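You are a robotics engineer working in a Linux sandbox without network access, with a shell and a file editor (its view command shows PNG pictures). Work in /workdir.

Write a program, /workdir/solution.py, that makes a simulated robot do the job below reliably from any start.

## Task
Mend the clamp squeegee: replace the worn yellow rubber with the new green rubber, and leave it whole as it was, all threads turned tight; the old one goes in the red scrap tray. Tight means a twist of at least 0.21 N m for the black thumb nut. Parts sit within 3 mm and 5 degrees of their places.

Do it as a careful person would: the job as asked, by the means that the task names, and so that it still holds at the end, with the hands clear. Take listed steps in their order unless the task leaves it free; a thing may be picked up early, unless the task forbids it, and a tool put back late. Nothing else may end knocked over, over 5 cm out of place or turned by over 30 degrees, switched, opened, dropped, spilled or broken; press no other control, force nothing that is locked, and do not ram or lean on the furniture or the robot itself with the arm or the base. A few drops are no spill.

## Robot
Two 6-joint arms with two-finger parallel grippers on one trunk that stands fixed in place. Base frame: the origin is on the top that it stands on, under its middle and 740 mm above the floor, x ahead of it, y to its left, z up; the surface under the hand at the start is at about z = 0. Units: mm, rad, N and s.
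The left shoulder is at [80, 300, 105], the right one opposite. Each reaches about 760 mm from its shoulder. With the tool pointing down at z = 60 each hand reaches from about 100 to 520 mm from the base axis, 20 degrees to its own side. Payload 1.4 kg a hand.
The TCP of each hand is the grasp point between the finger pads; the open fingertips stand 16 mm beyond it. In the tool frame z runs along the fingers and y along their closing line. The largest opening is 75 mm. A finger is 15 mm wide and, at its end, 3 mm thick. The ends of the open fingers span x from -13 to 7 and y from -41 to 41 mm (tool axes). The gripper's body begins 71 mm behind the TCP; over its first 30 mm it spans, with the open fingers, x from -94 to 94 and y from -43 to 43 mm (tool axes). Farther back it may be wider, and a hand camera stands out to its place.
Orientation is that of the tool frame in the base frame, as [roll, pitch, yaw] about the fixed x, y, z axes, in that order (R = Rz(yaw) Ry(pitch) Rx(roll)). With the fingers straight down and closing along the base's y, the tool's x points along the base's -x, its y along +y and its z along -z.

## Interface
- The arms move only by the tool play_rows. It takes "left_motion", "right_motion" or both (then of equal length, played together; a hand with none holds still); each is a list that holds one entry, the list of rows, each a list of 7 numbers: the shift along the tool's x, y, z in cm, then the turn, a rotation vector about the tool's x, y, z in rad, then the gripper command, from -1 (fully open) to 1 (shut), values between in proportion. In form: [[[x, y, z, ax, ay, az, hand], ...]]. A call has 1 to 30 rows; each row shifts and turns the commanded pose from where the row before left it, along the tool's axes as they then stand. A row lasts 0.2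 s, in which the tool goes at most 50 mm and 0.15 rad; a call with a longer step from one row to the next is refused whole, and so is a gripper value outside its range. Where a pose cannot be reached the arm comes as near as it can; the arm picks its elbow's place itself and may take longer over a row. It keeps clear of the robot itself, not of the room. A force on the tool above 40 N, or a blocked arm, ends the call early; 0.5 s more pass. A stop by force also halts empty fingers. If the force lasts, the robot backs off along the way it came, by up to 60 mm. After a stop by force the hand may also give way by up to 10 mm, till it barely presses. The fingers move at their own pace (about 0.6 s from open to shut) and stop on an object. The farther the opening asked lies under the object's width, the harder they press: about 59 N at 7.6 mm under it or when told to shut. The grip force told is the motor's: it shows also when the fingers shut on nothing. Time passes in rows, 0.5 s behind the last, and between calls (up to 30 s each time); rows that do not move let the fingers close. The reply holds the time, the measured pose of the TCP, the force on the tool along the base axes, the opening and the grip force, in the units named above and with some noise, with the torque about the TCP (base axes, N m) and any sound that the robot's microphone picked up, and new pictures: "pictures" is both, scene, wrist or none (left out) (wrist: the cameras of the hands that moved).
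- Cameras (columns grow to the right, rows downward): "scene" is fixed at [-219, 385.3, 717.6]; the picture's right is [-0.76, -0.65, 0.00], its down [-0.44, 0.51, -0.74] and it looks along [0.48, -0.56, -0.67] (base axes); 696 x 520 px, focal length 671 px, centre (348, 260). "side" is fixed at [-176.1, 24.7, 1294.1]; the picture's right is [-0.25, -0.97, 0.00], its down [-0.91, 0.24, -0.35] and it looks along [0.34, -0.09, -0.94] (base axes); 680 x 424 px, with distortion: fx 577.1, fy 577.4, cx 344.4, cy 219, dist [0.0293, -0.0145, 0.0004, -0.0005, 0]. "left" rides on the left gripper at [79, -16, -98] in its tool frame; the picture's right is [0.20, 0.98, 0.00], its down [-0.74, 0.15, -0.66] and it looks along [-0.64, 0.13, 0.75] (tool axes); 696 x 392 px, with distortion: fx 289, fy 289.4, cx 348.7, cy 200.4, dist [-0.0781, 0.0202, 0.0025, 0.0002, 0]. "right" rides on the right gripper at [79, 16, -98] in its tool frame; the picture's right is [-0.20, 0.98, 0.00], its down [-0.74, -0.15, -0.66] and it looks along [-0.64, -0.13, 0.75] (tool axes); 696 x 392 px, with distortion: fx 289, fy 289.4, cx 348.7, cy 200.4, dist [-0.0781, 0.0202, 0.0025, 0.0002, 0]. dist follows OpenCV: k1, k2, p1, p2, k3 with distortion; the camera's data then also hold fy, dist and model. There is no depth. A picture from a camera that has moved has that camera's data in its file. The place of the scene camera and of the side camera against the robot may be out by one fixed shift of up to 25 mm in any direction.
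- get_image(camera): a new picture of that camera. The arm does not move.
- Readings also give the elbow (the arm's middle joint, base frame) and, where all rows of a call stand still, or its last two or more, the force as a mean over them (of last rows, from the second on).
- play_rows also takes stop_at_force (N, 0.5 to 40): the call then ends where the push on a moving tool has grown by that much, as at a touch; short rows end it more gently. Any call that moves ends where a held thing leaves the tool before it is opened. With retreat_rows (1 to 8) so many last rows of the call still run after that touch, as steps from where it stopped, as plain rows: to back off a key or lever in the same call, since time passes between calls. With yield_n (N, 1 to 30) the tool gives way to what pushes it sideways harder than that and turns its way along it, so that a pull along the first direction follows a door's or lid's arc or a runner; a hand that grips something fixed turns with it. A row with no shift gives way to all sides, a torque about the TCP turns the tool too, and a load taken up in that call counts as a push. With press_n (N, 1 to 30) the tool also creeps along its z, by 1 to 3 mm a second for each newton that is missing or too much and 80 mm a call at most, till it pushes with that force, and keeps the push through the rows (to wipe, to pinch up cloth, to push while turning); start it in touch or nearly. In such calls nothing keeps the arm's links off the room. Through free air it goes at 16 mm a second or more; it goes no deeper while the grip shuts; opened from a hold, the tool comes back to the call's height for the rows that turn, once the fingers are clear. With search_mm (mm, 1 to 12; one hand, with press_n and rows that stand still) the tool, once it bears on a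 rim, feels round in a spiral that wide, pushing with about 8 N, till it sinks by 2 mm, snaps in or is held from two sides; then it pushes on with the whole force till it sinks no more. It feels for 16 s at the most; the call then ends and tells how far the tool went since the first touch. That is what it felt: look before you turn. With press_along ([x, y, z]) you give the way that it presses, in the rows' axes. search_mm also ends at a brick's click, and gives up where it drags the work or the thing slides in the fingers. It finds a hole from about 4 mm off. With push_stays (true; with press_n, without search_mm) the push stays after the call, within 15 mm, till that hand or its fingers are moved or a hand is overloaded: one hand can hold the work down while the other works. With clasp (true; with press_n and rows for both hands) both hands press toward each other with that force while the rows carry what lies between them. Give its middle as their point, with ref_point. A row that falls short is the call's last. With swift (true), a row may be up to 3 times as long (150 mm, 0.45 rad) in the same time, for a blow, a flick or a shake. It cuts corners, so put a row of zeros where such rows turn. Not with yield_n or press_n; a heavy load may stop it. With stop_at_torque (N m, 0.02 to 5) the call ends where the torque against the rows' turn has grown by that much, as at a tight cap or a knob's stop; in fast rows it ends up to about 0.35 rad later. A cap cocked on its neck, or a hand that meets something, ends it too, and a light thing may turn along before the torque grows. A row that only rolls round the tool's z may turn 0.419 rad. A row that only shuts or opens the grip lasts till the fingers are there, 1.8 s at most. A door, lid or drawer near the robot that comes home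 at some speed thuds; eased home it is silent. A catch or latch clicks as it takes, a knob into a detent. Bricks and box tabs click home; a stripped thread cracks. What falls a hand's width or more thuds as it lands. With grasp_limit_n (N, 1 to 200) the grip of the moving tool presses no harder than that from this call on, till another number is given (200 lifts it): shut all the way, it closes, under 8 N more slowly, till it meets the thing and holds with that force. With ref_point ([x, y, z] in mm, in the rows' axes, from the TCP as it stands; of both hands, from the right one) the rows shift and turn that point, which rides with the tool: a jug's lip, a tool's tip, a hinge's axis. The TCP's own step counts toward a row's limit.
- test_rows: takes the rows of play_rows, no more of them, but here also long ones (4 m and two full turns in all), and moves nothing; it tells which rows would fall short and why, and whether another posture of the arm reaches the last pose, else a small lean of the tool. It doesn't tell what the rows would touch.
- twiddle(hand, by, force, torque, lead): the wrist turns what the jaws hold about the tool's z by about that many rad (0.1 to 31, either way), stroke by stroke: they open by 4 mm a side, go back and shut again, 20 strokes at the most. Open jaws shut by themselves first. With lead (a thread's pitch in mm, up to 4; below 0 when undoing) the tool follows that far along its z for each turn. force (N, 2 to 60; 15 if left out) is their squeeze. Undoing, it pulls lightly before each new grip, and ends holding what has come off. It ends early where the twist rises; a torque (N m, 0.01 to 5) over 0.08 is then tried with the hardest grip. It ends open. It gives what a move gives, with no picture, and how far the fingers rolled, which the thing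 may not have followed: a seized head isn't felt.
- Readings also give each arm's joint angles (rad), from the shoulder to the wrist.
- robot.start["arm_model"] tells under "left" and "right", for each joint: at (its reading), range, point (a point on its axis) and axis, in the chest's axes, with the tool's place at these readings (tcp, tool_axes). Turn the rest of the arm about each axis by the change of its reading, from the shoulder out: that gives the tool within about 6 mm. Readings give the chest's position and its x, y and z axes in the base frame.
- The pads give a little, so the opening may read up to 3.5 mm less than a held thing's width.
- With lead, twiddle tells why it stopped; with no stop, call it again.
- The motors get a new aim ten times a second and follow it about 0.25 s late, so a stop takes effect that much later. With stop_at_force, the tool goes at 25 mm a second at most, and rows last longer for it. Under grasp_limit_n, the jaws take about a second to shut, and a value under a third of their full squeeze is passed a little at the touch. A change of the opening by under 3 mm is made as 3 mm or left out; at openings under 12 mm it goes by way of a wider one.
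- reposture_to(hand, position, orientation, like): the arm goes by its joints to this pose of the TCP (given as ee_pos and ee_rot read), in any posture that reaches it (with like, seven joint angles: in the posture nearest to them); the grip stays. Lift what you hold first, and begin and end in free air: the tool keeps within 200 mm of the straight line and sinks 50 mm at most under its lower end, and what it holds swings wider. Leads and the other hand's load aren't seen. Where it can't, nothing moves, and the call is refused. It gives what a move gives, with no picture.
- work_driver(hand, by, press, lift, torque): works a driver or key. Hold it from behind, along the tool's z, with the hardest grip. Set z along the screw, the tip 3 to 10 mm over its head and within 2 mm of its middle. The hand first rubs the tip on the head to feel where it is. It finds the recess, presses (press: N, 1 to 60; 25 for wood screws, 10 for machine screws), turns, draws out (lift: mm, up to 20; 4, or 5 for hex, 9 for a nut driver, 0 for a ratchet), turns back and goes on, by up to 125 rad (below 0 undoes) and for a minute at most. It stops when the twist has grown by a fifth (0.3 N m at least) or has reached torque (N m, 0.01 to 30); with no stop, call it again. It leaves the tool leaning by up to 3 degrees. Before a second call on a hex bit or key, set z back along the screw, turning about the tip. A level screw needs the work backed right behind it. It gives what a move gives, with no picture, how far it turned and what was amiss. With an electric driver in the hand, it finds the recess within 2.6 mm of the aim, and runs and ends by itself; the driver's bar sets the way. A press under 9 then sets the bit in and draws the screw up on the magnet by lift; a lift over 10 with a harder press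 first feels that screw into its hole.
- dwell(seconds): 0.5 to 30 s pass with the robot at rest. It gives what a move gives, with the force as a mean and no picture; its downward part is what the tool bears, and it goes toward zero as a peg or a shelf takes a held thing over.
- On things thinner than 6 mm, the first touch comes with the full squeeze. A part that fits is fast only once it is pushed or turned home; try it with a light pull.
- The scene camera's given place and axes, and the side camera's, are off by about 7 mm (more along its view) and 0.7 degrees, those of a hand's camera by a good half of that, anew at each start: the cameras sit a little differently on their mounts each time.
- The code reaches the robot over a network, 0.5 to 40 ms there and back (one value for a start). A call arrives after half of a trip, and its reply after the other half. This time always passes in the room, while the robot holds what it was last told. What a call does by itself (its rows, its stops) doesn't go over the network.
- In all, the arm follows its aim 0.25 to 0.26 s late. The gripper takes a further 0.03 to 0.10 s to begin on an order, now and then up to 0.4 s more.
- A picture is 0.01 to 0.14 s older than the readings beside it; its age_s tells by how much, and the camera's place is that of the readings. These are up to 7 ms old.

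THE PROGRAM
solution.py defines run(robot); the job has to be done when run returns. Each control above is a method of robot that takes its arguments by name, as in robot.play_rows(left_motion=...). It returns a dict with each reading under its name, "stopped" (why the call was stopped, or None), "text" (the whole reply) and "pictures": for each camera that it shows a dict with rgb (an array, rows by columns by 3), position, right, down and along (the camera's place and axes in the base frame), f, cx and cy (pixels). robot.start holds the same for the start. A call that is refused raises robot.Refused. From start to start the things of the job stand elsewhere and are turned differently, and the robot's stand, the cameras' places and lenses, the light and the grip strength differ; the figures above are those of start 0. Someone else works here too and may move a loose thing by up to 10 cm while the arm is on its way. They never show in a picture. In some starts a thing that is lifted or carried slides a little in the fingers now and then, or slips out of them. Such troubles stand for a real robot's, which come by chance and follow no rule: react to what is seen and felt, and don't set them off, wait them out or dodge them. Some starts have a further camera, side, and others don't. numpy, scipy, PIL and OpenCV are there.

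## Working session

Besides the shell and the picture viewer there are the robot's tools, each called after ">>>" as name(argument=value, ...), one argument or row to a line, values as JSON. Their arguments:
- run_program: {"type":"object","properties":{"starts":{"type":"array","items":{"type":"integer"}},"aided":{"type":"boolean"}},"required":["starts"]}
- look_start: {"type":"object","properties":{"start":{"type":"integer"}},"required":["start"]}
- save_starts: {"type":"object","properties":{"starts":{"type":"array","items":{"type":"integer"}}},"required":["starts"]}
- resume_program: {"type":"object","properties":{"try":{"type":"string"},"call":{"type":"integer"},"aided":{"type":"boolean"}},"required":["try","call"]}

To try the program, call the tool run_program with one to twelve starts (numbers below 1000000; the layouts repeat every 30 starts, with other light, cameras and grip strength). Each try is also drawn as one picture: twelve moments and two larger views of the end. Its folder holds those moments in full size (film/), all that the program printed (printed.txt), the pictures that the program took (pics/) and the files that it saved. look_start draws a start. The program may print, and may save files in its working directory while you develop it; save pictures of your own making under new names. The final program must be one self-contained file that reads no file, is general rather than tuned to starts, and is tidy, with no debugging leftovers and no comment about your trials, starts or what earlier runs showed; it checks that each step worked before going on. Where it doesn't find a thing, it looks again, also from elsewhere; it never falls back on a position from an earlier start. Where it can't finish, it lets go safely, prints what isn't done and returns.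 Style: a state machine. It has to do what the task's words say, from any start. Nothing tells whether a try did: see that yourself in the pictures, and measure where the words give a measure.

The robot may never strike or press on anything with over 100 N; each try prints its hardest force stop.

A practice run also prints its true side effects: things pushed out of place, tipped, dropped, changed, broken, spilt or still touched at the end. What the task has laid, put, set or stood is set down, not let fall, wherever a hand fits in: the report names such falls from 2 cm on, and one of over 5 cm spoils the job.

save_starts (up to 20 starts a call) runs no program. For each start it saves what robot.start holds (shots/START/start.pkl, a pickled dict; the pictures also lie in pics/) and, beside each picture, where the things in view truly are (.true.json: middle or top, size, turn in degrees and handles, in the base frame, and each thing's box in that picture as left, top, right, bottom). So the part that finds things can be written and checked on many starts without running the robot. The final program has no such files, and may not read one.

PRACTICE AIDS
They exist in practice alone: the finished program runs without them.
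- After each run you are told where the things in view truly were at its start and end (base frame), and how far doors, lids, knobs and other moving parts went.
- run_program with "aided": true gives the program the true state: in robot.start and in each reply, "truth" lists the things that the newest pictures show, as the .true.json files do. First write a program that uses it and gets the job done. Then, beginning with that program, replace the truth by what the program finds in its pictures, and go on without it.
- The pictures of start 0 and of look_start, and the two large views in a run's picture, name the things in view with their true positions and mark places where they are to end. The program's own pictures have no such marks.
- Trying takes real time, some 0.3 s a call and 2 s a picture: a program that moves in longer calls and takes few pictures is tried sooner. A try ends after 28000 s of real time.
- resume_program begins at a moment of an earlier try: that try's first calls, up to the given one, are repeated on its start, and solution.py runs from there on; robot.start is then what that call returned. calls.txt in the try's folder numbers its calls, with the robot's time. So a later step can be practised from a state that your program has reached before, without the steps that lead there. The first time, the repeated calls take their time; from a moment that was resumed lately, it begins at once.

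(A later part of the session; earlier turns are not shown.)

>>> run_program(
  starts=[122,125,126,127,128,129,130,131,132,133,134,135],
  aided=true,
)

```text
start 122: the program ran to its end; ended at 1199 s after 683 calls; force stops 0; side effects: none; picture: runs/032_start122/film.png
truly, at the start (base frame, mm): new green rubber middle [310.0, 148.0, 22.0], turned -5.0 degrees; clamp bar middle [301.0, -178.0, 32.0], turned -95.0 degrees; black thumb nut middle [306.0, -118.0, 46.0], turned -95.0 degrees; black thumb nut middle [295.0, -238.0, 46.0], turned -95.0 degrees; worn yellow rubber middle [291.0, -177.0, 21.0], turned -95.0 degrees; red scrap tray top [256.0, -445.0, 13.0], turned -5.0 degrees; squeegee handle middle [338.0, -181.0, 28.0], turned -95.0 degrees; squeegee leaflet middle [558.0, -199.0, 133.0], turned -92.0 degrees; squeegee board middle [281.0, -176.0, 9.0], turned -95.0 degrees; red scrap tray middle [256.0, -445.0, 20.0], turned -5.0 degrees
truly, at the end (base frame, mm): new green rubber middle [289.0, -177.0, 21.0], turned -96.0 degrees; clamp bar middle [300.0, -177.0, 32.0], turned -95.0 degrees; black thumb nut middle [306.0, -118.0, 46.0], turned 150.0 degrees; black thumb nut middle [294.0, -237.0, 46.0], turned -13.0 degrees; worn yellow rubber middle [257.0, -447.0, 18.0], turned 175.0 degrees; red scrap tray top [256.0, -445.0, 13.0], turned -5.0 degrees; squeegee handle middle [337.0, -181.0, 28.0], turned -96.0 degrees; squeegee leaflet middle [558.0, -199.0, 133.0], turned -92.0 degrees; squeegee board middle [280.0, -176.0, 9.0], turned -95.0 degrees; red scrap tray middle [256.0, -445.0, 20.0], turned -5.0 degrees
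c141 The DROP n1 11 22 (-35.0 33.5 68.3 | -0.2 -1.1 87.7) ['blac(-33 36 34 y66 t0)', 'blac(-71 -46 17 y25 t0)']
c141 Setback (take off the left nut): the right arm the held thing left the tool
c210 The DROP old 10 28 (-15.6 -104.8 74.4 | -0.3 -0.3 56.2) ['worn(-13 -88 45 y-32 t12)']
c210 Setback (lay the worn rubber in the scrap tray): the right arm the held thing left the tool
c266 The DROP new 6 22 (-40.2 270.2 49.6 | -0.0 0.1 -26.1) ['new (-41 282 19 y68 t12)']
c266 Setback (put the new rubber on the studs): the left arm the held thing left the tool
c345 The DROP bar 12 21 (-38.2 -88.6 73.1 | 0.8 -0.3 54.5) ['clam(-57 -73 27 y-25 t12)']
c345 Setback (put the clamp bar back): the right arm the held thing left the tool
c456 The DROP n1 4 10 (-40.4 32.4 64.9 | -0.2 -0.1 46.5) ['blac(-49 32 21 y98 t41)', 'blac(-2 -60 51 y-85 t0)']
c456 Setback (start the left nut): the right arm the held thing left the tool
c481 Setback (start the left nut): the left nut is not where it was
c605 The left nut is tight at 0.40 N m.
c668 The right nut is tight at 0.36 N m.
c683 The squeegee is mended.
c683 END DONE {'UNDO_LEFT_NUT': 1, 'SCRAP_OLD': 1, 'FIT_NEW': 1, 'FIT_BAR': 1, 'START_LEFT_NUT': 2}

start 125: the program ran to its end; ended at 1013 s after 567 calls; force stops 0; side effects: none; picture: runs/032_start125/film.png
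truly, at the start (base frame, mm): new green rubber middle [277.0, 157.0, 22.0], turned 3.0 degrees; clamp bar middle [312.0, -167.0, 32.0], turned -87.0 degrees; black thumb nut middle [310.0, -107.0, 46.0], turned -87.0 degrees; black thumb nut middle [315.0, -227.0, 46.0], turned -87.0 degrees; worn yellow rubber middle [302.0, -167.0, 21.0], turned -87.0 degrees; red scrap tray top [305.0, -437.0, 13.0], turned 3.0 degrees; squeegee handle middle [350.0, -165.0, 28.0], turned -87.0 degrees; red scrap tray middle [305.0, -437.0, 20.0], turned 3.0 degrees; squeegee board middle [292.0, -168.0, 9.0], turned -87.0 degrees; squeegee leaflet middle [554.0, -144.0, 133.0], turned -87.0 degrees
truly, at the end (base frame, mm): new green rubber middle [304.0, -167.0, 21.0], turned -88.0 degrees; clamp bar middle [314.0, -167.0, 32.0], turned -88.0 degrees; black thumb nut middle [310.0, -107.0, 46.0], turned 53.0 degrees; black thumb nut middle [315.0, -226.0, 46.0], turned -6.0 degrees; worn yellow rubber middle [303.0, -439.0, 18.0], turned -177.0 degrees; red scrap tray top [305.0, -438.0, 13.0], turned 3.0 degrees; squeegee handle middle [350.0, -165.0, 28.0], turned -88.0 degrees; red scrap tray middle [305.0, -438.0, 20.0], turned 3.0 degrees; squeegee board middle [292.0, -168.0, 9.0], turned -87.0 degrees; squeegee leaflet middle [554.0, -144.0, 133.0], turned -87.0 degrees
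c136 The DROP n1 18 22 (-61.1 18.0 54.6 | -0.6 -0.3 48.7) ['blac(-55 23 17 y36 t0)', 'blac(-72 -45 17 y28 t0)']
c136 Setback (take off the left nut): the right arm the held thing left the tool
c181 The DROP bar 19 21 (-24.7 -155.9 54.3 | 0.8 -0.3 3.9) ['clam(-19 -145 15 y-82 t0)']
c181 Setback (lift off the clamp bar): the right arm the held thing left the tool
c235 The DROP new 15 22 (-82.1 192.8 48.8 | -0.3 0.4 -64.3) ['new (-77 208 14 y29 t0)']
c235 Setback (put the new rubber on the studs): the left arm the held thing left the tool
c263 The DROP new 1 26 (-75.5 191.0 48.6 | 0.4 0.1 118.1) ['new (-78 208 14 y29 t0)']
c263 Setback (put the new rubber on the studs): the right arm the held thing left the tool
c316 The DROP bar 14 20 (-39.6 -67.8 64.0 | -0.1 -0.2 67.4) ['clam(-45 -67 26 y-25 t12)']
c316 Setback (put the clamp bar back): the right arm the held thing left the tool
c488 The left nut is tight at 0.35 N m.
c549 The right nut is tight at 0.41 N m.
c567 The squeegee is mended.
c567 END DONE {'UNDO_LEFT_NUT': 1, 'REMOVE_BAR': 1, 'FIT_NEW': 2, 'FIT_BAR': 1}

start 126: the program ran to its end; ended at 1162 s after 642 calls; force stops 0; side effects: none; picture: runs/032_start126/film.png
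truly, at the start (base frame, mm): new green rubber middle [329.0, 148.0, 22.0], turned -7.0 degrees; clamp bar middle [311.0, -177.0, 32.0], turned -97.0 degrees; black thumb nut middle [318.0, -118.0, 46.0], turned -97.0 degrees; black thumb nut middle [304.0, -237.0, 46.0], turned -97.0 degrees; worn yellow rubber middle [301.0, -176.0, 21.0], turned -97.0 degrees; red scrap tray top [259.0, -443.0, 13.0], turned -7.0 degrees; squeegee handle middle [348.0, -182.0, 28.0], turned -97.0 degrees; squeegee leaflet middle [557.0, -212.0, 133.0], turned -93.0 degrees; squeegee board middle [291.0, -175.0, 9.0], turned -97.0 degrees; red scrap tray middle [259.0, -443.0, 20.0], turned -7.0 degrees
truly, at the end (base frame, mm): new green rubber middle [300.0, -175.0, 21.0], turned -97.0 degrees; clamp bar middle [311.0, -175.0, 32.0], turned -97.0 degrees; black thumb nut middle [318.0, -117.0, 46.0], turned -5.0 degrees; black thumb nut middle [303.0, -236.0, 46.0], turned -163.0 degrees; worn yellow rubber middle [260.0, -444.0, 18.0], turned 174.0 degrees; red scrap tray top [259.0, -443.0, 13.0], turned -7.0 degrees; squeegee handle middle [348.0, -181.0, 28.0], turned -97.0 degrees; squeegee leaflet middle [557.0, -212.0, 133.0], turned -93.0 degrees; squeegee board middle [291.0, -175.0, 9.0], turned -97.0 degrees; red scrap tray middle [259.0, -443.0, 20.0], turned -7.0 degrees
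c158 The DROP bar 12 21 (-13.4 -99.0 73.3 | 0.4 -1.2 36.0) ['clam(-14 -92 34 y-53 t11)']
c158 Setback (lift off the clamp bar): the right arm the held thing left the tool
c211 The DROP old 18 29 (-20.3 -176.3 62.0 | 0.0 0.2 31.7) ['worn(-15 -163 39 y-55 t4)']
c211 Setback (lay the worn rubber in the scrap tray): the right arm the held thing left the tool
c267 The DROP new 19 22 (-100.1 155.6 50.2 | -0.2 -0.4 -81.9) ['new (-99 174 14 y13 t0)']
c267 Setback (put the new rubber on the studs): the left arm the held thing left the tool
c322 The DROP bar 5 8 (-11.3 -14.0 74.0 | 1.0 -0.9 90.5) ['clam(-26 -16 31 y1 t8)']
c322 Setback (put the clamp bar back): the right arm the held thing left the tool
c370 The DROP n0 4 9 (-38.8 -56.1 65.8 | -0.4 0.3 26.6) ['blac(-71 11 17 y22 t0)', 'blac(-70 -55 17 y-23 t180)']
c370 Setback (start the right nut): the right arm the held thing left the tool
c563 The left nut is tight at 0.37 N m.
c627 The right nut is tight at 0.43 N m.
c642 The squeegee is mended.
c642 END DONE {'REMOVE_BAR': 1, 'SCRAP_OLD': 1, 'FIT_NEW': 1, 'FIT_BAR': 1, 'START_RIGHT_NUT': 1}

start 127: the program ran to its end; ended at 1048 s after 571 calls; force stops 0; side effects: none; picture: runs/032_start127/film.png
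truly, at the start (base frame, mm): new green rubber middle [310.0, 125.0, 22.0], turned -6.0 degrees; clamp bar middle [296.0, -200.0, 32.0], turned -96.0 degrees; black thumb nut middle [302.0, -140.0, 46.0], turned -96.0 degrees; black thumb nut middle [289.0, -260.0, 46.0], turned -96.0 degrees; worn yellow rubber middle [286.0, -199.0, 21.0], turned -96.0 degrees; red scrap tray top [248.0, -467.0, 13.0], turned -6.0 degrees; squeegee handle middle [333.0, -204.0, 28.0], turned -96.0 degrees; squeegee leaflet middle [549.0, -228.0, 133.0], turned -94.0 degrees; squeegee board middle [276.0, -198.0, 9.0], turned -96.0 degrees; red scrap tray middle [248.0, -467.0, 20.0], turned -6.0 degrees
truly, at the end (base frame, mm): new green rubber middle [287.0, -198.0, 21.0], turned -97.0 degrees; clamp bar middle [297.0, -199.0, 32.0], turned -97.0 degrees; black thumb nut middle [303.0, -140.0, 46.0], turned 1.0 degrees; black thumb nut middle [289.0, -259.0, 46.0], turned 36.0 degrees; worn yellow rubber middle [247.0, -466.0, 18.0], turned 174.0 degrees; red scrap tray top [247.0, -467.0, 13.0], turned -6.0 degrees; squeegee handle middle [333.0, -204.0, 28.0], turned -97.0 degrees; squeegee leaflet middle [549.0, -228.0, 133.0], turned -94.0 degrees; squeegee board middle [276.0, -198.0, 9.0], turned -96.0 degrees; red scrap tray middle [247.0, -467.0, 20.0], turned -6.0 degrees
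c69 The DROP n0 13 17 (-57.2 -51.0 56.3 | -0.5 -0.4 54.1) ['blac(-1 59 46 y0 t0)', 'blac(-51 -53 17 y59 t0)']
c69 Setback (take off the right nut): the right arm the held thing left the tool
c238 The DROP new 8 22 (-52.6 253.9 47.8 | -0.0 0.3 -35.0) ['new (-39 293 20 y73 t7)']
c238 Setback (put the new rubber on the studs): the left arm the held thing left the tool
c317 The DROP bar 1 8 (-37.1 -36.7 55.1 | 0.1 0.1 89.8) ['clam(-47 -37 30 y0 t5)']
c317 Setback (put the clamp bar back): the right arm the held thing left the tool
c392 The DROP n1 6 10 (-25.9 40.8 73.0 | -0.1 0.3 42.5) ['blac(-32 39 34 y17 t0)', 'blac(-2 -62 51 y-18 t0)']
c392 Setback (start the left nut): the right arm the held thing left the tool
c488 The left nut is tight at 0.38 N m.
c553 The right nut is tight at 0.38 N m.
c571 The squeegee is mended.
c571 END DONE {'UNDO_RIGHT_NUT': 1, 'FIT_NEW': 1, 'FIT_BAR': 1, 'START_LEFT_NUT': 1}

start 128: the program ran to its end; ended at 1512 s after 812 calls; force stops 0; side effects: none; picture: runs/032_start128/film.png
truly, at the start (base frame, mm): new green rubber middle [331.0, 189.0, 22.0], turned 2.0 degrees; clamp bar middle [363.0, -135.0, 32.0], turned -88.0 degrees; black thumb nut middle [361.0, -75.0, 46.0], turned -88.0 degrees; black thumb nut middle [365.0, -195.0, 46.0], turned -88.0 degrees; worn yellow rubber middle [353.0, -135.0, 21.0], turned -88.0 degrees; red scrap tray top [353.0, -405.0, 13.0], turned 2.0 degrees; red scrap tray middle [353.0, -405.0, 20.0], turned 2.0 degrees; squeegee handle middle [401.0, -133.0, 28.0], turned -88.0 degrees; squeegee board middle [343.0, -135.0, 9.0], turned -88.0 degrees; squeegee leaflet middle [608.0, -150.0, 133.0], turned -85.0 degrees
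truly, at the end (base frame, mm): new green rubber middle [354.0, -135.0, 21.0], turned -89.0 degrees; clamp bar middle [363.0, -133.0, 32.0], turned -88.0 degrees; black thumb nut middle [361.0, -73.0, 46.0], turned 46.0 degrees; black thumb nut middle [365.0, -193.0, 46.0], turned -8.0 degrees; worn yellow rubber middle [352.0, -404.0, 18.0], turned -178.0 degrees; red scrap tray top [353.0, -405.0, 13.0], turned 2.0 degrees; red scrap tray middle [353.0, -405.0, 20.0], turned 2.0 degrees; squeegee handle middle [401.0, -132.0, 28.0], turned -88.0 degrees; squeegee board middle [343.0, -136.0, 9.0], turned -88.0 degrees; squeegee leaflet middle [608.0, -150.0, 133.0], turned -85.0 degrees
c137 The DROP n1 9 22 (-27.7 37.1 68.7 | -1.8 -0.7 88.6) ['blac(-30 42 37 y68 t47)', 'blac(-73 -48 17 y21 t0)']
c137 Setback (take off the left nut): the right arm the held thing left the tool
c155 Setback (take off the left nut): the left nut is not where it was
c176 Setback (take off the left nut): the left nut does not come to rest
c205 The DROP bar 16 21 (-19.6 -133.4 65.2 | -0.2 -0.5 17.9) ['clam(-14 -123 33 y-67 t10)']
c205 Setback (lift off the clamp bar): the right arm the held thing left the tool
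c258 The DROP old 8 28 (-15.6 -84.4 72.5 | 0.0 -0.3 62.9) ['worn(-21 -61 35 y-25 t45)']
c258 Setback (lay the worn rubber in the scrap tray): the right arm the held thing left the tool
c342 The DROP new 16 25 (-74.4 34.6 55.3 | 0.6 -0.3 90.3) ['new (-69 50 25 y3 t13)']
c342 Setback (put the new rubber on the studs): the right arm the held thing left the tool
c441 The DROP bar 1 21 (-25.8 -159.0 50.0 | 0.1 -0.2 4.3) ['clam(-17 -166 15 y-90 t0)']
c441 Setback (put the clamp bar back): the right arm the held thing left the tool
c516 The DROP n1 10 12 (-12.2 54.2 76.4 | 0.6 -1.5 35.4) ['blac(-53 58 17 y213 t180)', 'blac(-1 -61 51 y-75 t0)']
c516 Setback (start the left nut): the right arm the held thing left the tool
c542 Setback (start the left nut): the left nut is not where it was
c731 The left nut is tight at 0.39 N m.
c797 The right nut is tight at 0.47 N m.
c812 The squeegee is mended.
c812 END DONE {'UNDO_LEFT_NUT': 3, 'REMOVE_BAR': 1, 'SCRAP_OLD': 1, 'FIT_NEW': 1, 'FIT_BAR': 1, 'START_LEFT_NUT': 2}

start 129: the program ran to its end; ended at 658 s after 401 calls; force stops 0; side effects: none; picture: runs/032_start129/film.png
truly, at the start (base frame, mm): new green rubber middle [291.0, 209.0, 22.0], turned 4.0 degrees; clamp bar middle [334.0, -114.0, 32.0], turned -86.0 degrees; black thumb nut middle [330.0, -54.0, 46.0], turned -86.0 degrees; black thumb nut middle [338.0, -174.0, 46.0], turned -86.0 degrees; worn yellow rubber middle [324.0, -115.0, 21.0], turned -86.0 degrees; red scrap tray top [333.0, -385.0, 13.0], turned 4.0 degrees; red scrap tray middle [333.0, -385.0, 20.0], turned 4.0 degrees; squeegee handle middle [371.0, -111.0, 28.0], turned -86.0 degrees; squeegee board middle [314.0, -116.0, 9.0], turned -86.0 degrees; squeegee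 leaflet middle [578.0, -2.0, 133.0], turned -90.0 degrees
truly, at the end (base frame, mm): new green rubber middle [291.0, 209.0, 22.0], turned 4.0 degrees; clamp bar middle [366.0, -122.0, 23.0], turned -87.0 degrees; black thumb nut middle [262.0, -105.0, 17.0], turned -73.0 degrees; black thumb nut middle [266.0, -164.0, 17.0], turned -17.0 degrees; worn yellow rubber middle [324.0, -115.0, 22.0], turned -86.0 degrees; red scrap tray top [334.0, -385.0, 13.0], turned 4.0 degrees; red scrap tray middle [334.0, -385.0, 20.0], turned 4.0 degrees; squeegee handle middle [371.0, -112.0, 28.0], turned -86.0 degrees; squeegee board middle [314.0, -116.0, 9.0], turned -86.0 degrees; squeegee leaflet middle [578.0, -2.0, 133.0], turned -90.0 degrees
c70 The DROP n0 17 20 (-64.4 -49.6 52.9 | -0.2 -0.7 38.2) ['blac(-1 59 46 y0 t0)', 'blac(-59 -50 17 y33 t0)']
c70 Setback (take off the right nut): the right arm the held thing left the tool
c187 The DROP bar 2 21 (0.1 -20.4 73.7 | -0.5 -0.4 80.8) ['clam(30 -10 23 y-1 t0)']
c187 Setback (lift off the clamp bar): the right arm the held thing left the tool
c208 Setback (lift off the clamp bar): the clamp bar is hemmed in
c227 Setback (lift off the clamp bar): the clamp bar is hemmed in
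c245 Setback (lift off the clamp bar): the clamp bar is hemmed in
c263 Setback (lift off the clamp bar): the clamp bar is hemmed in
c280 Setback (lift off the clamp bar): the clamp bar is hemmed in
c296 Setback (lift off the clamp bar): the clamp bar is hemmed in
c312 Setback (lift off the clamp bar): the clamp bar is hemmed in
c328 Setback (lift off the clamp bar): the clamp bar is hemmed in
c345 Setback (lift off the clamp bar): the clamp bar is hemmed in
c362 Setback (lift off the clamp bar): the clamp bar is hemmed in
c379 Setback (lift off the clamp bar): the clamp bar is hemmed in
c395 Setback (lift off the clamp bar): the clamp bar is hemmed in
c401 Not done: lift off the clamp bar; lay the worn rubber in the scrap tray; put the new rubber on the studs; put the clamp bar back; start the right nut; start the left nut; tighten the left nut; tighten the right nut; check the mended squeegee
c401 END FAILED {'UNDO_RIGHT_NUT': 1, 'REMOVE_BAR': 13}

start 130: the program ran to its end; ended at 1277 s after 706 calls; force stops 0; side effects: none; picture: runs/032_start130/film.png
truly, at the start (base frame, mm): new green rubber middle [260.0, 222.0, 22.0], turned 5.0 degrees; clamp bar middle [305.0, -100.0, 32.0], turned -85.0 degrees; black thumb nut middle [301.0, -40.0, 46.0], turned -85.0 degrees; black thumb nut middle [310.0, -160.0, 46.0], turned -85.0 degrees; worn yellow rubber middle [295.0, -101.0, 21.0], turned -85.0 degrees; red scrap tray top [307.0, -371.0, 13.0], turned 5.0 degrees; red scrap tray middle [307.0, -371.0, 20.0], turned 5.0 degrees; squeegee handle middle [343.0, -97.0, 28.0], turned -85.0 degrees; squeegee board middle [285.0, -102.0, 9.0], turned -85.0 degrees; squeegee leaflet middle [556.0, -84.0, 133.0], turned -88.0 degrees
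truly, at the end (base frame, mm): new green rubber middle [295.0, -100.0, 21.0], turned -87.0 degrees; clamp bar middle [305.0, -100.0, 32.0], turned -86.0 degrees; black thumb nut middle [301.0, -41.0, 46.0], turned 15.0 degrees; black thumb nut middle [309.0, -160.0, 46.0], turned -34.0 degrees; worn yellow rubber middle [306.0, -372.0, 18.0], turned -176.0 degrees; red scrap tray top [307.0, -371.0, 13.0], turned 5.0 degrees; red scrap tray middle [307.0, -371.0, 20.0], turned 5.0 degrees; squeegee handle middle [343.0, -98.0, 28.0], turned -86.0 degrees; squeegee board middle [285.0, -102.0, 9.0], turned -85.0 degrees; squeegee leaflet middle [556.0, -84.0, 133.0], turned -88.0 degrees
c71 The DROP n0 11 20 (-43.0 -56.2 55.5 | -0.3 -0.3 72.0) ['blac(0 58 46 y0 t0)', 'blac(-50 -54 19 y30 t27)']
c71 Setback (take off the right nut): the right arm the held thing left the tool
c195 The DROP bar 18 21 (-18.9 -150.5 66.3 | -0.3 -0.9 8.9) ['clam(-17 -144 19 y-79 t16)']
c195 Setback (lift off the clamp bar): the right arm the held thing left the tool
c248 The DROP old 13 28 (-15.6 -133.4 72.0 | -0.1 -0.4 46.2) ['worn(-12 -117 36 y-41 t7)']
c248 Setback (lay the worn rubber in the scrap tray): the right arm the held thing left the tool
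c304 The DROP new 8 22 (-50.9 253.5 49.7 | -0.4 0.1 -34.2) ['new (-48 267 14 y60 t0)']
c304 Setback (put the new rubber on the studs): the left arm the held thing left the tool
c403 The DROP n0 4 9 (-39.1 -53.8 66.7 | -0.1 -0.0 29.1) ['blac(-71 14 17 y16 t0)', 'blac(-46 -48 21 y105 t45)']
c403 Setback (start the right nut): the right arm the held thing left the tool
c427 Setback (start the right nut): the right nut is not where it was
c450 Setback (start the right nut): the right nut is the other way up
c531 The DROP n1 2 10 (-56.6 21.9 56.4 | 0.0 -0.1 43.8) ['blac(-61 20 17 y25 t0)', 'blac(-1 -61 51 y253 t0)']
c531 Setback (start the left nut): the right arm the held thing left the tool
c625 The left nut is tight at 0.39 N m.
c691 The right nut is tight at 0.36 N m.
c706 The squeegee is mended.
c706 END DONE {'UNDO_RIGHT_NUT': 1, 'REMOVE_BAR': 1, 'SCRAP_OLD': 1, 'FIT_NEW': 1, 'START_RIGHT_NUT': 3, 'START_LEFT_NUT': 1}

start 131: the program ran to its end; ended at 1120 s after 600 calls; force stops 0; side effects: none; picture: runs/032_start131/film.png
truly, at the start (base frame, mm): new green rubber middle [311.0, 245.0, 22.0], turned 6.0 degrees; clamp bar middle [366.0, -76.0, 32.0], turned -84.0 degrees; black thumb nut middle [359.0, -16.0, 46.0], turned -84.0 degrees; black thumb nut middle [372.0, -136.0, 46.0], turned -84.0 degrees; worn yellow rubber middle [356.0, -77.0, 21.0], turned -84.0 degrees; red scrap tray top [374.0, -347.0, 13.0], turned 6.0 degrees; red scrap tray middle [374.0, -347.0, 20.0], turned 6.0 degrees; squeegee handle middle [403.0, -72.0, 28.0], turned -84.0 degrees; squeegee board middle [346.0, -78.0, 9.0], turned -84.0 degrees; squeegee leaflet middle [616.0, -77.0, 133.0], turned -87.0 degrees
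truly, at the end (base frame, mm): new green rubber middle [356.0, -75.0, 21.0], turned -84.0 degrees; clamp bar middle [366.0, -74.0, 32.0], turned -85.0 degrees; black thumb nut middle [360.0, -15.0, 46.0], turned 132.0 degrees; black thumb nut middle [371.0, -134.0, 46.0], turned 21.0 degrees; worn yellow rubber middle [374.0, -347.0, 18.0], turned -174.0 degrees; red scrap tray top [374.0, -347.0, 13.0], turned 6.0 degrees; red scrap tray middle [374.0, -347.0, 20.0], turned 6.0 degrees; squeegee handle middle [403.0, -71.0, 28.0], turned -84.0 degrees; squeegee board middle [346.0, -78.0, 9.0], turned -84.0 degrees; squeegee leaflet middle [616.0, -77.0, 133.0], turned -87.0 degrees
c144 The DROP n1 14 22 (-47.1 25.5 53.0 | -0.4 -0.3 71.1) ['blac(-56 29 23 y1 t90)', 'blac(-69 -48 17 y24 t0)']
c144 Setback (take off the left nut): the right arm the held thing left the tool
c171 The DROP bar 4 21 (-3.6 -38.1 75.4 | 0.0 -0.6 71.4) ['clam(-8 -28 32 y-19 t0)']
c171 Setback (lift off the clamp bar): the right arm the held thing left the tool
c298 The DROP bar 5 21 (-30.1 -134.0 65.4 | 0.1 -0.2 22.7) ['clam(-22 -149 15 y-80 t0)']
c298 Setback (put the clamp bar back): the right arm the held thing left the tool
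c346 The DROP n0 3 9 (-44.2 -54.3 66.7 | -0.2 -0.6 31.7) ['blac(-57 26 23 y0 t90)', 'blac(-51 -52 17 y19 t0)']
c346 Setback (start the right nut): the right arm the held thing left the tool
c420 The DROP n1 2 10 (-54.2 30.2 55.5 | -0.2 -0.3 47.0) ['blac(-61 30 17 y129 t0)', 'blac(-1 -61 51 y-58 t0)']
c420 Setback (start the left nut): the right arm the held thing left the tool
c526 The left nut is tight at 0.38 N m.
c585 The right nut is tight at 0.40 N m.
c600 The squeegee is mended.
c600 END DONE {'UNDO_LEFT_NUT': 1, 'REMOVE_BAR': 1, 'FIT_BAR': 1, 'START_RIGHT_NUT': 1, 'START_LEFT_NUT': 1}

start 132: the program ran to its end; ended at 1190 s after 642 calls; force stops 0; side effects: none; picture: runs/032_start132/film.png
truly, at the start (base frame, mm): new green rubber middle [262.0, 221.0, 22.0], turned 6.0 degrees; clamp bar middle [314.0, -101.0, 32.0], turned -84.0 degrees; black thumb nut middle [308.0, -41.0, 46.0], turned -84.0 degrees; black thumb nut middle [320.0, -161.0, 46.0], turned -84.0 degrees; worn yellow rubber middle [304.0, -102.0, 21.0], turned -84.0 degrees; red scrap tray top [320.0, -372.0, 13.0], turned 6.0 degrees; red scrap tray middle [320.0, -372.0, 20.0], turned 6.0 degrees; squeegee handle middle [351.0, -97.0, 28.0], turned -84.0 degrees; squeegee board middle [294.0, -103.0, 9.0], turned -84.0 degrees; squeegee leaflet middle [576.0, -57.0, 133.0], turned -85.0 degrees
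truly, at the end (base frame, mm): new green rubber middle [304.0, -102.0, 21.0], turned -85.0 degrees; clamp bar middle [313.0, -101.0, 32.0], turned -85.0 degrees; black thumb nut middle [307.0, -41.0, 46.0], turned -136.0 degrees; black thumb nut middle [319.0, -160.0, 46.0], turned 8.0 degrees; worn yellow rubber middle [320.0, -372.0, 18.0], turned -174.0 degrees; red scrap tray top [320.0, -372.0, 13.0], turned 6.0 degrees; red scrap tray middle [320.0, -372.0, 20.0], turned 6.0 degrees; squeegee handle middle [350.0, -97.0, 28.0], turned -85.0 degrees; squeegee board middle [294.0, -103.0, 9.0], turned -84.0 degrees; squeegee leaflet middle [576.0, -57.0, 133.0], turned -85.0 degrees
c136 The DROP n1 18 22 (-59.8 16.7 55.6 | -0.8 -0.7 53.7) ['blac(-55 21 17 y31 t0)', 'blac(-70 -48 17 y26 t0)']
c136 Setback (take off the left nut): the right arm the held thing left the tool
c233 Setback (put the new rubber on the studs): the left arm stopped in row 7 (left hand): the held thing left the tool; the commanded pose is now the measured one
c262 The DROP new 9 19 (-74.8 258.0 47.4 | 0.4 0.8 -50.0) ['new (-69 269 14 y44 t0)']
c262 Setback (put the new rubber on the studs): the left arm the held thing left the tool
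c319 The DROP new 1 8 (-48.3 -30.6 68.7 | 0.6 -0.5 90.9) ['new (-48 -29 25 y3 t18)']
c319 Setback (put the new rubber on the studs): the right arm the held thing left the tool
c374 The DROP bar 1 21 (-26.1 -158.3 48.3 | 0.1 0.1 4.6) ['clam(-20 -164 15 y-91 t0)']
c374 Setback (put the clamp bar back): the right arm the held thing left the tool
c461 The DROP n1 11 21 (-85.0 41.1 77.4 | -0.2 -9.8 99.3) ['blac(-85 38 17 y259 t0)', 'blac(-1 -61 51 y-66 t0)']
c461 Setback (start the left nut): the right arm the held thing left the tool
c562 The left nut is tight at 0.51 N m.
c627 The right nut is tight at 0.36 N m.
c642 The squeegee is mended.
c642 END DONE {'UNDO_LEFT_NUT': 1, 'FIT_NEW': 3, 'FIT_BAR': 1, 'START_LEFT_NUT': 1}

start 133: the program ran to its end; ended at 1375 s after 754 calls; force stops 0; side effects: none; picture: runs/032_start133/film.png
truly, at the start (base frame, mm): new green rubber middle [323.0, 200.0, 22.0], turned -3.0 degrees; clamp bar middle [328.0, -125.0, 32.0], turned -93.0 degrees; black thumb nut middle [331.0, -65.0, 46.0], turned -93.0 degrees; black thumb nut middle [325.0, -185.0, 46.0], turned -93.0 degrees; worn yellow rubber middle [318.0, -125.0, 21.0], turned -93.0 degrees; red scrap tray top [295.0, -394.0, 13.0], turned -3.0 degrees; red scrap tray middle [295.0, -394.0, 20.0], turned -3.0 degrees; squeegee handle middle [365.0, -127.0, 28.0], turned -93.0 degrees; squeegee leaflet middle [585.0, -182.0, 133.0], turned -89.0 degrees; squeegee board middle [308.0, -124.0, 9.0], turned -93.0 degrees; type board middle [520.0, -155.0, -130.0], turned -94.0 degrees
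truly, at the end (base frame, mm): new green rubber middle [318.0, -125.0, 21.0], turned -93.0 degrees; clamp bar middle [328.0, -124.0, 32.0], turned -93.0 degrees; black thumb nut middle [331.0, -64.0, 46.0], turned 38.0 degrees; black thumb nut middle [324.0, -184.0, 46.0], turned 110.0 degrees; worn yellow rubber middle [292.0, -396.0, 18.0], turned 178.0 degrees; red scrap tray top [295.0, -394.0, 13.0], turned -3.0 degrees; red scrap tray middle [295.0, -394.0, 20.0], turned -3.0 degrees; squeegee handle middle [365.0, -126.0, 28.0], turned -93.0 degrees; squeegee leaflet middle [585.0, -182.0, 133.0], turned -89.0 degrees; squeegee board middle [308.0, -124.0, 9.0], turned -93.0 degrees; type board middle [520.0, -155.0, -130.0], turned -94.0 degrees
c71 The DROP n0 6 20 (-21.1 -58.8 74.0 | -0.5 -0.1 93.7) ['blac(-2 59 46 y0 t0)', 'blac(-58 -60 17 y266 t180)']
c71 Setback (take off the right nut): the right arm the held thing left the tool
c89 Setback (take off the right nut): the right nut is not where it was
c184 The DROP n1 19 22 (-65.3 17.2 52.9 | -0.1 -0.2 54.5) ['blac(-61 22 17 y40 t0)', 'blac(-74 -48 23 y261 t90)']
c184 Setback (take off the left nut): the right arm the held thing left the tool
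c255 The DROP old 2 28 (-7.8 -25.5 73.2 | -1.1 -0.4 82.9) ['worn(-18 -7 35 y-2 t53)']
c255 Setback (lay the worn rubber in the scrap tray): the right arm the held thing left the tool
c314 The DROP new 3 22 (-27.8 297.6 48.4 | -0.0 -0.2 -13.6) ['new (-29 308 22 y82 t0)']
c314 Setback (put the new rubber on the studs): the left arm the held thing left the tool
c391 The DROP bar 11 21 (-35.8 -94.4 73.2 | 0.3 -0.4 49.1) ['clam(-26 -101 31 y-52 t9)']
c391 Setback (put the clamp bar back): the right arm the held thing left the tool
c501 The DROP n0 5 9 (-29.2 -56.7 73.5 | 0.3 -0.1 29.7) ['blac(-72 15 17 y68 t0)', 'blac(-69 -53 17 y25 t180)']
c501 Setback (start the right nut): the right arm the held thing left the tool
c680 The left nut is tight at 0.37 N m.
c739 The right nut is tight at 0.38 N m.
c754 The squeegee is mended.
c754 END DONE {'UNDO_RIGHT_NUT': 2, 'UNDO_LEFT_NUT': 1, 'SCRAP_OLD': 1, 'FIT_NEW': 1, 'FIT_BAR': 1, 'START_RIGHT_NUT': 1}

start 134: the program ran to its end; ended at 1443 s after 767 calls; force stops 0; side effects: none; picture: runs/032_start134/film.png
truly, at the start (base frame, mm): new green rubber middle [307.0, 221.0, 22.0], turned 2.0 degrees; clamp bar middle [338.0, -103.0, 32.0], turned -88.0 degrees; black thumb nut middle [336.0, -43.0, 46.0], turned -88.0 degrees; black thumb nut middle [340.0, -163.0, 46.0], turned -88.0 degrees; worn yellow rubber middle [328.0, -104.0, 21.0], turned -88.0 degrees; red scrap tray top [328.0, -374.0, 13.0], turned 2.0 degrees; red scrap tray middle [328.0, -374.0, 20.0], turned 2.0 degrees; squeegee handle middle [376.0, -102.0, 28.0], turned -88.0 degrees; squeegee board middle [318.0, -104.0, 9.0], turned -88.0 degrees; squeegee leaflet middle [587.0, -125.0, 133.0], turned -88.0 degrees
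truly, at the end (base frame, mm): new green rubber middle [329.0, -104.0, 21.0], turned -89.0 degrees; clamp bar middle [339.0, -103.0, 32.0], turned -89.0 degrees; black thumb nut middle [337.0, -44.0, 46.0], turned 9.0 degrees; black thumb nut middle [340.0, -163.0, 46.0], turned -149.0 degrees; worn yellow rubber middle [327.0, -375.0, 18.0], turned -178.0 degrees; red scrap tray top [328.0, -374.0, 13.0], turned 2.0 degrees; red scrap tray middle [328.0, -374.0, 20.0], turned 2.0 degrees; squeegee handle middle [376.0, -102.0, 28.0], turned -88.0 degrees; squeegee board middle [318.0, -104.0, 9.0], turned -88.0 degrees; squeegee leaflet middle [587.0, -125.0, 133.0], turned -88.0 degrees
c68 The DROP n0 11 20 (-41.8 -55.9 56.8 | -0.2 -0.6 70.4) ['blac(-1 59 46 y0 t0)', 'blac(-73 -55 17 y-61 t180)']
c68 Setback (take off the right nut): the right arm the held thing left the tool
c145 The DROP n1 4 22 (-11.2 48.1 75.1 | -0.4 -0.2 118.5) ['blac(-53 24 17 y-61 t180)', 'blac(-73 -55 17 y-61 t180)']
c145 Setback (take off the left nut): the right arm the held thing left the tool
c163 Setback (take off the left nut): the left nut is not where it was
c209 The DROP bar 1 21 (0.0 -12.7 74.7 | -0.1 -0.4 85.4) ['clam(-1 -1 32 y0 t0)']
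c209 Setback (lift off the clamp bar): the right arm the held thing left the tool
c289 The DROP new 16 23 (-95.0 190.4 48.0 | -0.4 -0.1 -65.3) ['new (-92 207 14 y29 t0)']
c289 Setback (put the new rubber on the studs): the left arm the held thing left the tool
c368 The DROP bar 4 21 (-29.3 -139.4 66.5 | 0.1 -0.4 17.7) ['clam(-23 -145 19 y-77 t6)']
c368 Setback (put the clamp bar back): the right arm the held thing left the tool
c426 The DROP n0 14 42 (-68.7 -57.9 81.9 | 0.5 5.5 -21.4) ['blac(-70 29 17 y222 t180)', 'blac(-57 -65 17 y-11 t180)']
c426 Setback (start the right nut): the right arm the held thing left the tool
c536 Setback (start the left nut): the left nut is not where it was
c687 The left nut is tight at 0.42 N m.
c752 The right nut is tight at 0.37 N m.
c767 The squeegee is mended.
c767 END DONE {'UNDO_RIGHT_NUT': 1, 'UNDO_LEFT_NUT': 2, 'REMOVE_BAR': 1, 'FIT_NEW': 1, 'FIT_BAR': 1, 'START_RIGHT_NUT': 1, 'START_LEFT_NUT': 1}

start 135: the program ran to its end; ended at 1421 s after 824 calls; force stops 0; side effects: none; picture: runs/032_start135/film.png
truly, at the start (base frame, mm): new green rubber middle [302.0, 222.0, 22.0], turned 5.0 degrees; clamp bar middle [348.0, -100.0, 32.0], turned -85.0 degrees; black thumb nut middle [343.0, -40.0, 46.0], turned -85.0 degrees; black thumb nut middle [353.0, -160.0, 46.0], turned -85.0 degrees; worn yellow rubber middle [338.0, -101.0, 21.0], turned -85.0 degrees; red scrap tray top [351.0, -371.0, 13.0], turned 5.0 degrees; red scrap tray middle [351.0, -371.0, 20.0], turned 5.0 degrees; squeegee handle middle [386.0, -97.0, 28.0], turned -85.0 degrees; squeegee board middle [328.0, -102.0, 9.0], turned -85.0 degrees; squeegee leaflet middle [599.0, -101.0, 133.0], turned -90.0 degrees
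truly, at the end (base frame, mm): new green rubber middle [338.0, -102.0, 21.0], turned -85.0 degrees; clamp bar middle [349.0, -100.0, 32.0], turned -85.0 degrees; black thumb nut middle [343.0, -40.0, 46.0], turned 98.0 degrees; black thumb nut middle [352.0, -160.0, 46.0], turned -99.0 degrees; worn yellow rubber middle [353.0, -372.0, 18.0], turned -175.0 degrees; red scrap tray top [351.0, -371.0, 13.0], turned 5.0 degrees; red scrap tray middle [351.0, -371.0, 20.0], turned 5.0 degrees; squeegee handle middle [385.0, -97.0, 28.0], turned -85.0 degrees; squeegee board middle [328.0, -102.0, 9.0], turned -85.0 degrees; squeegee leaflet middle [599.0, -101.0, 133.0], turned -90.0 degrees
c140 The DROP n1 11 22 (-36.7 33.2 65.6 | -0.4 -0.2 83.4) ['blac(-33 36 34 y66 t0)', 'blac(-69 -47 17 y23 t0)']
c140 Setback (take off the left nut): the right arm the held thing left the tool
c185 The DROP bar 15 21 (-17.5 -126.3 64.8 | 0.8 -0.9 22.1) ['clam(-15 -112 33 y-63 t11)']
c185 Setback (lift off the clamp bar): the right arm the held thing left the tool
c210 Setback (lift off the clamp bar): the right arm stopped in row 12 (right hand): the held thing left the tool; the commanded pose is now the measured one
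c262 The DROP old 6 28 (-13.6 -64.9 70.2 | 0.2 -0.2 69.6) ['worn(-19 -48 34 y-15 t44)']
c262 Setback (lay the worn rubber in the scrap tray): the right arm the held thing left the tool
c318 The DROP new 12 22 (-69.4 219.5 48.1 | -0.6 0.2 -51.2) ['new (-67 235 14 y43 t0)']
c318 Setback (put the new rubber on the studs): the left arm the held thing left the tool
c398 The DROP bar 2 8 (-32.7 -32.1 70.4 | 0.0 -0.5 89.8) ['clam(-45 -31 24 y-1 t51)']
c398 Setback (put the clamp bar back): the right arm the held thing left the tool
c525 The DROP n0 4 10 (-41.9 -45.4 65.7 | 0.1 -0.4 26.3) ['blac(-79 17 17 y112 t0)', 'blac(-48 -39 20 y4 t39)']
c525 Setback (start the right nut): the right arm the held thing left the tool
c549 Setback (start the right nut): the right nut is not where it was
c647 The DROP n1 1 11 (-73.3 16.2 50.8 | -0.1 -0.1 38.4) ['blac(-77 18 17 y116 t0)', 'blac(-1 -61 51 y184 t0)']
c647 Setback (start the left nut): the right arm the held thing left the tool
c746 The left nut is tight at 0.39 N m.
c809 The right nut is tight at 0.38 N m.
c824 The squeegee is mended.
c824 END DONE {'UNDO_LEFT_NUT': 1, 'REMOVE_BAR': 2, 'SCRAP_OLD': 1, 'FIT_NEW': 1, 'FIT_BAR': 1, 'START_RIGHT_NUT': 2, 'START_LEFT_NUT': 1}
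```

```bash
cd /workdir && ls dev/src && wc -l dev/src/*.py && cat dev/src/[a-z]_*.py > solution.py && python -m pyflakes solution.py; python -c "import ast;ast.parse(open('/workdir/solution.py').read())" && echo ok
```

```text
a_geom.py
b_vision.py
c_things.py
d_arm.py
e_scene.py
f_handling.py
g_job.py
  122 dev/src/a_geom.py
  201 dev/src/b_vision.py
  316 dev/src/c_things.py
  303 dev/src/d_arm.py
  309 dev/src/e_scene.py
  318 dev/src/f_handling.py
  351 dev/src/g_job.py
 1920 total
ok
python3.13: No module named pyflakes
```

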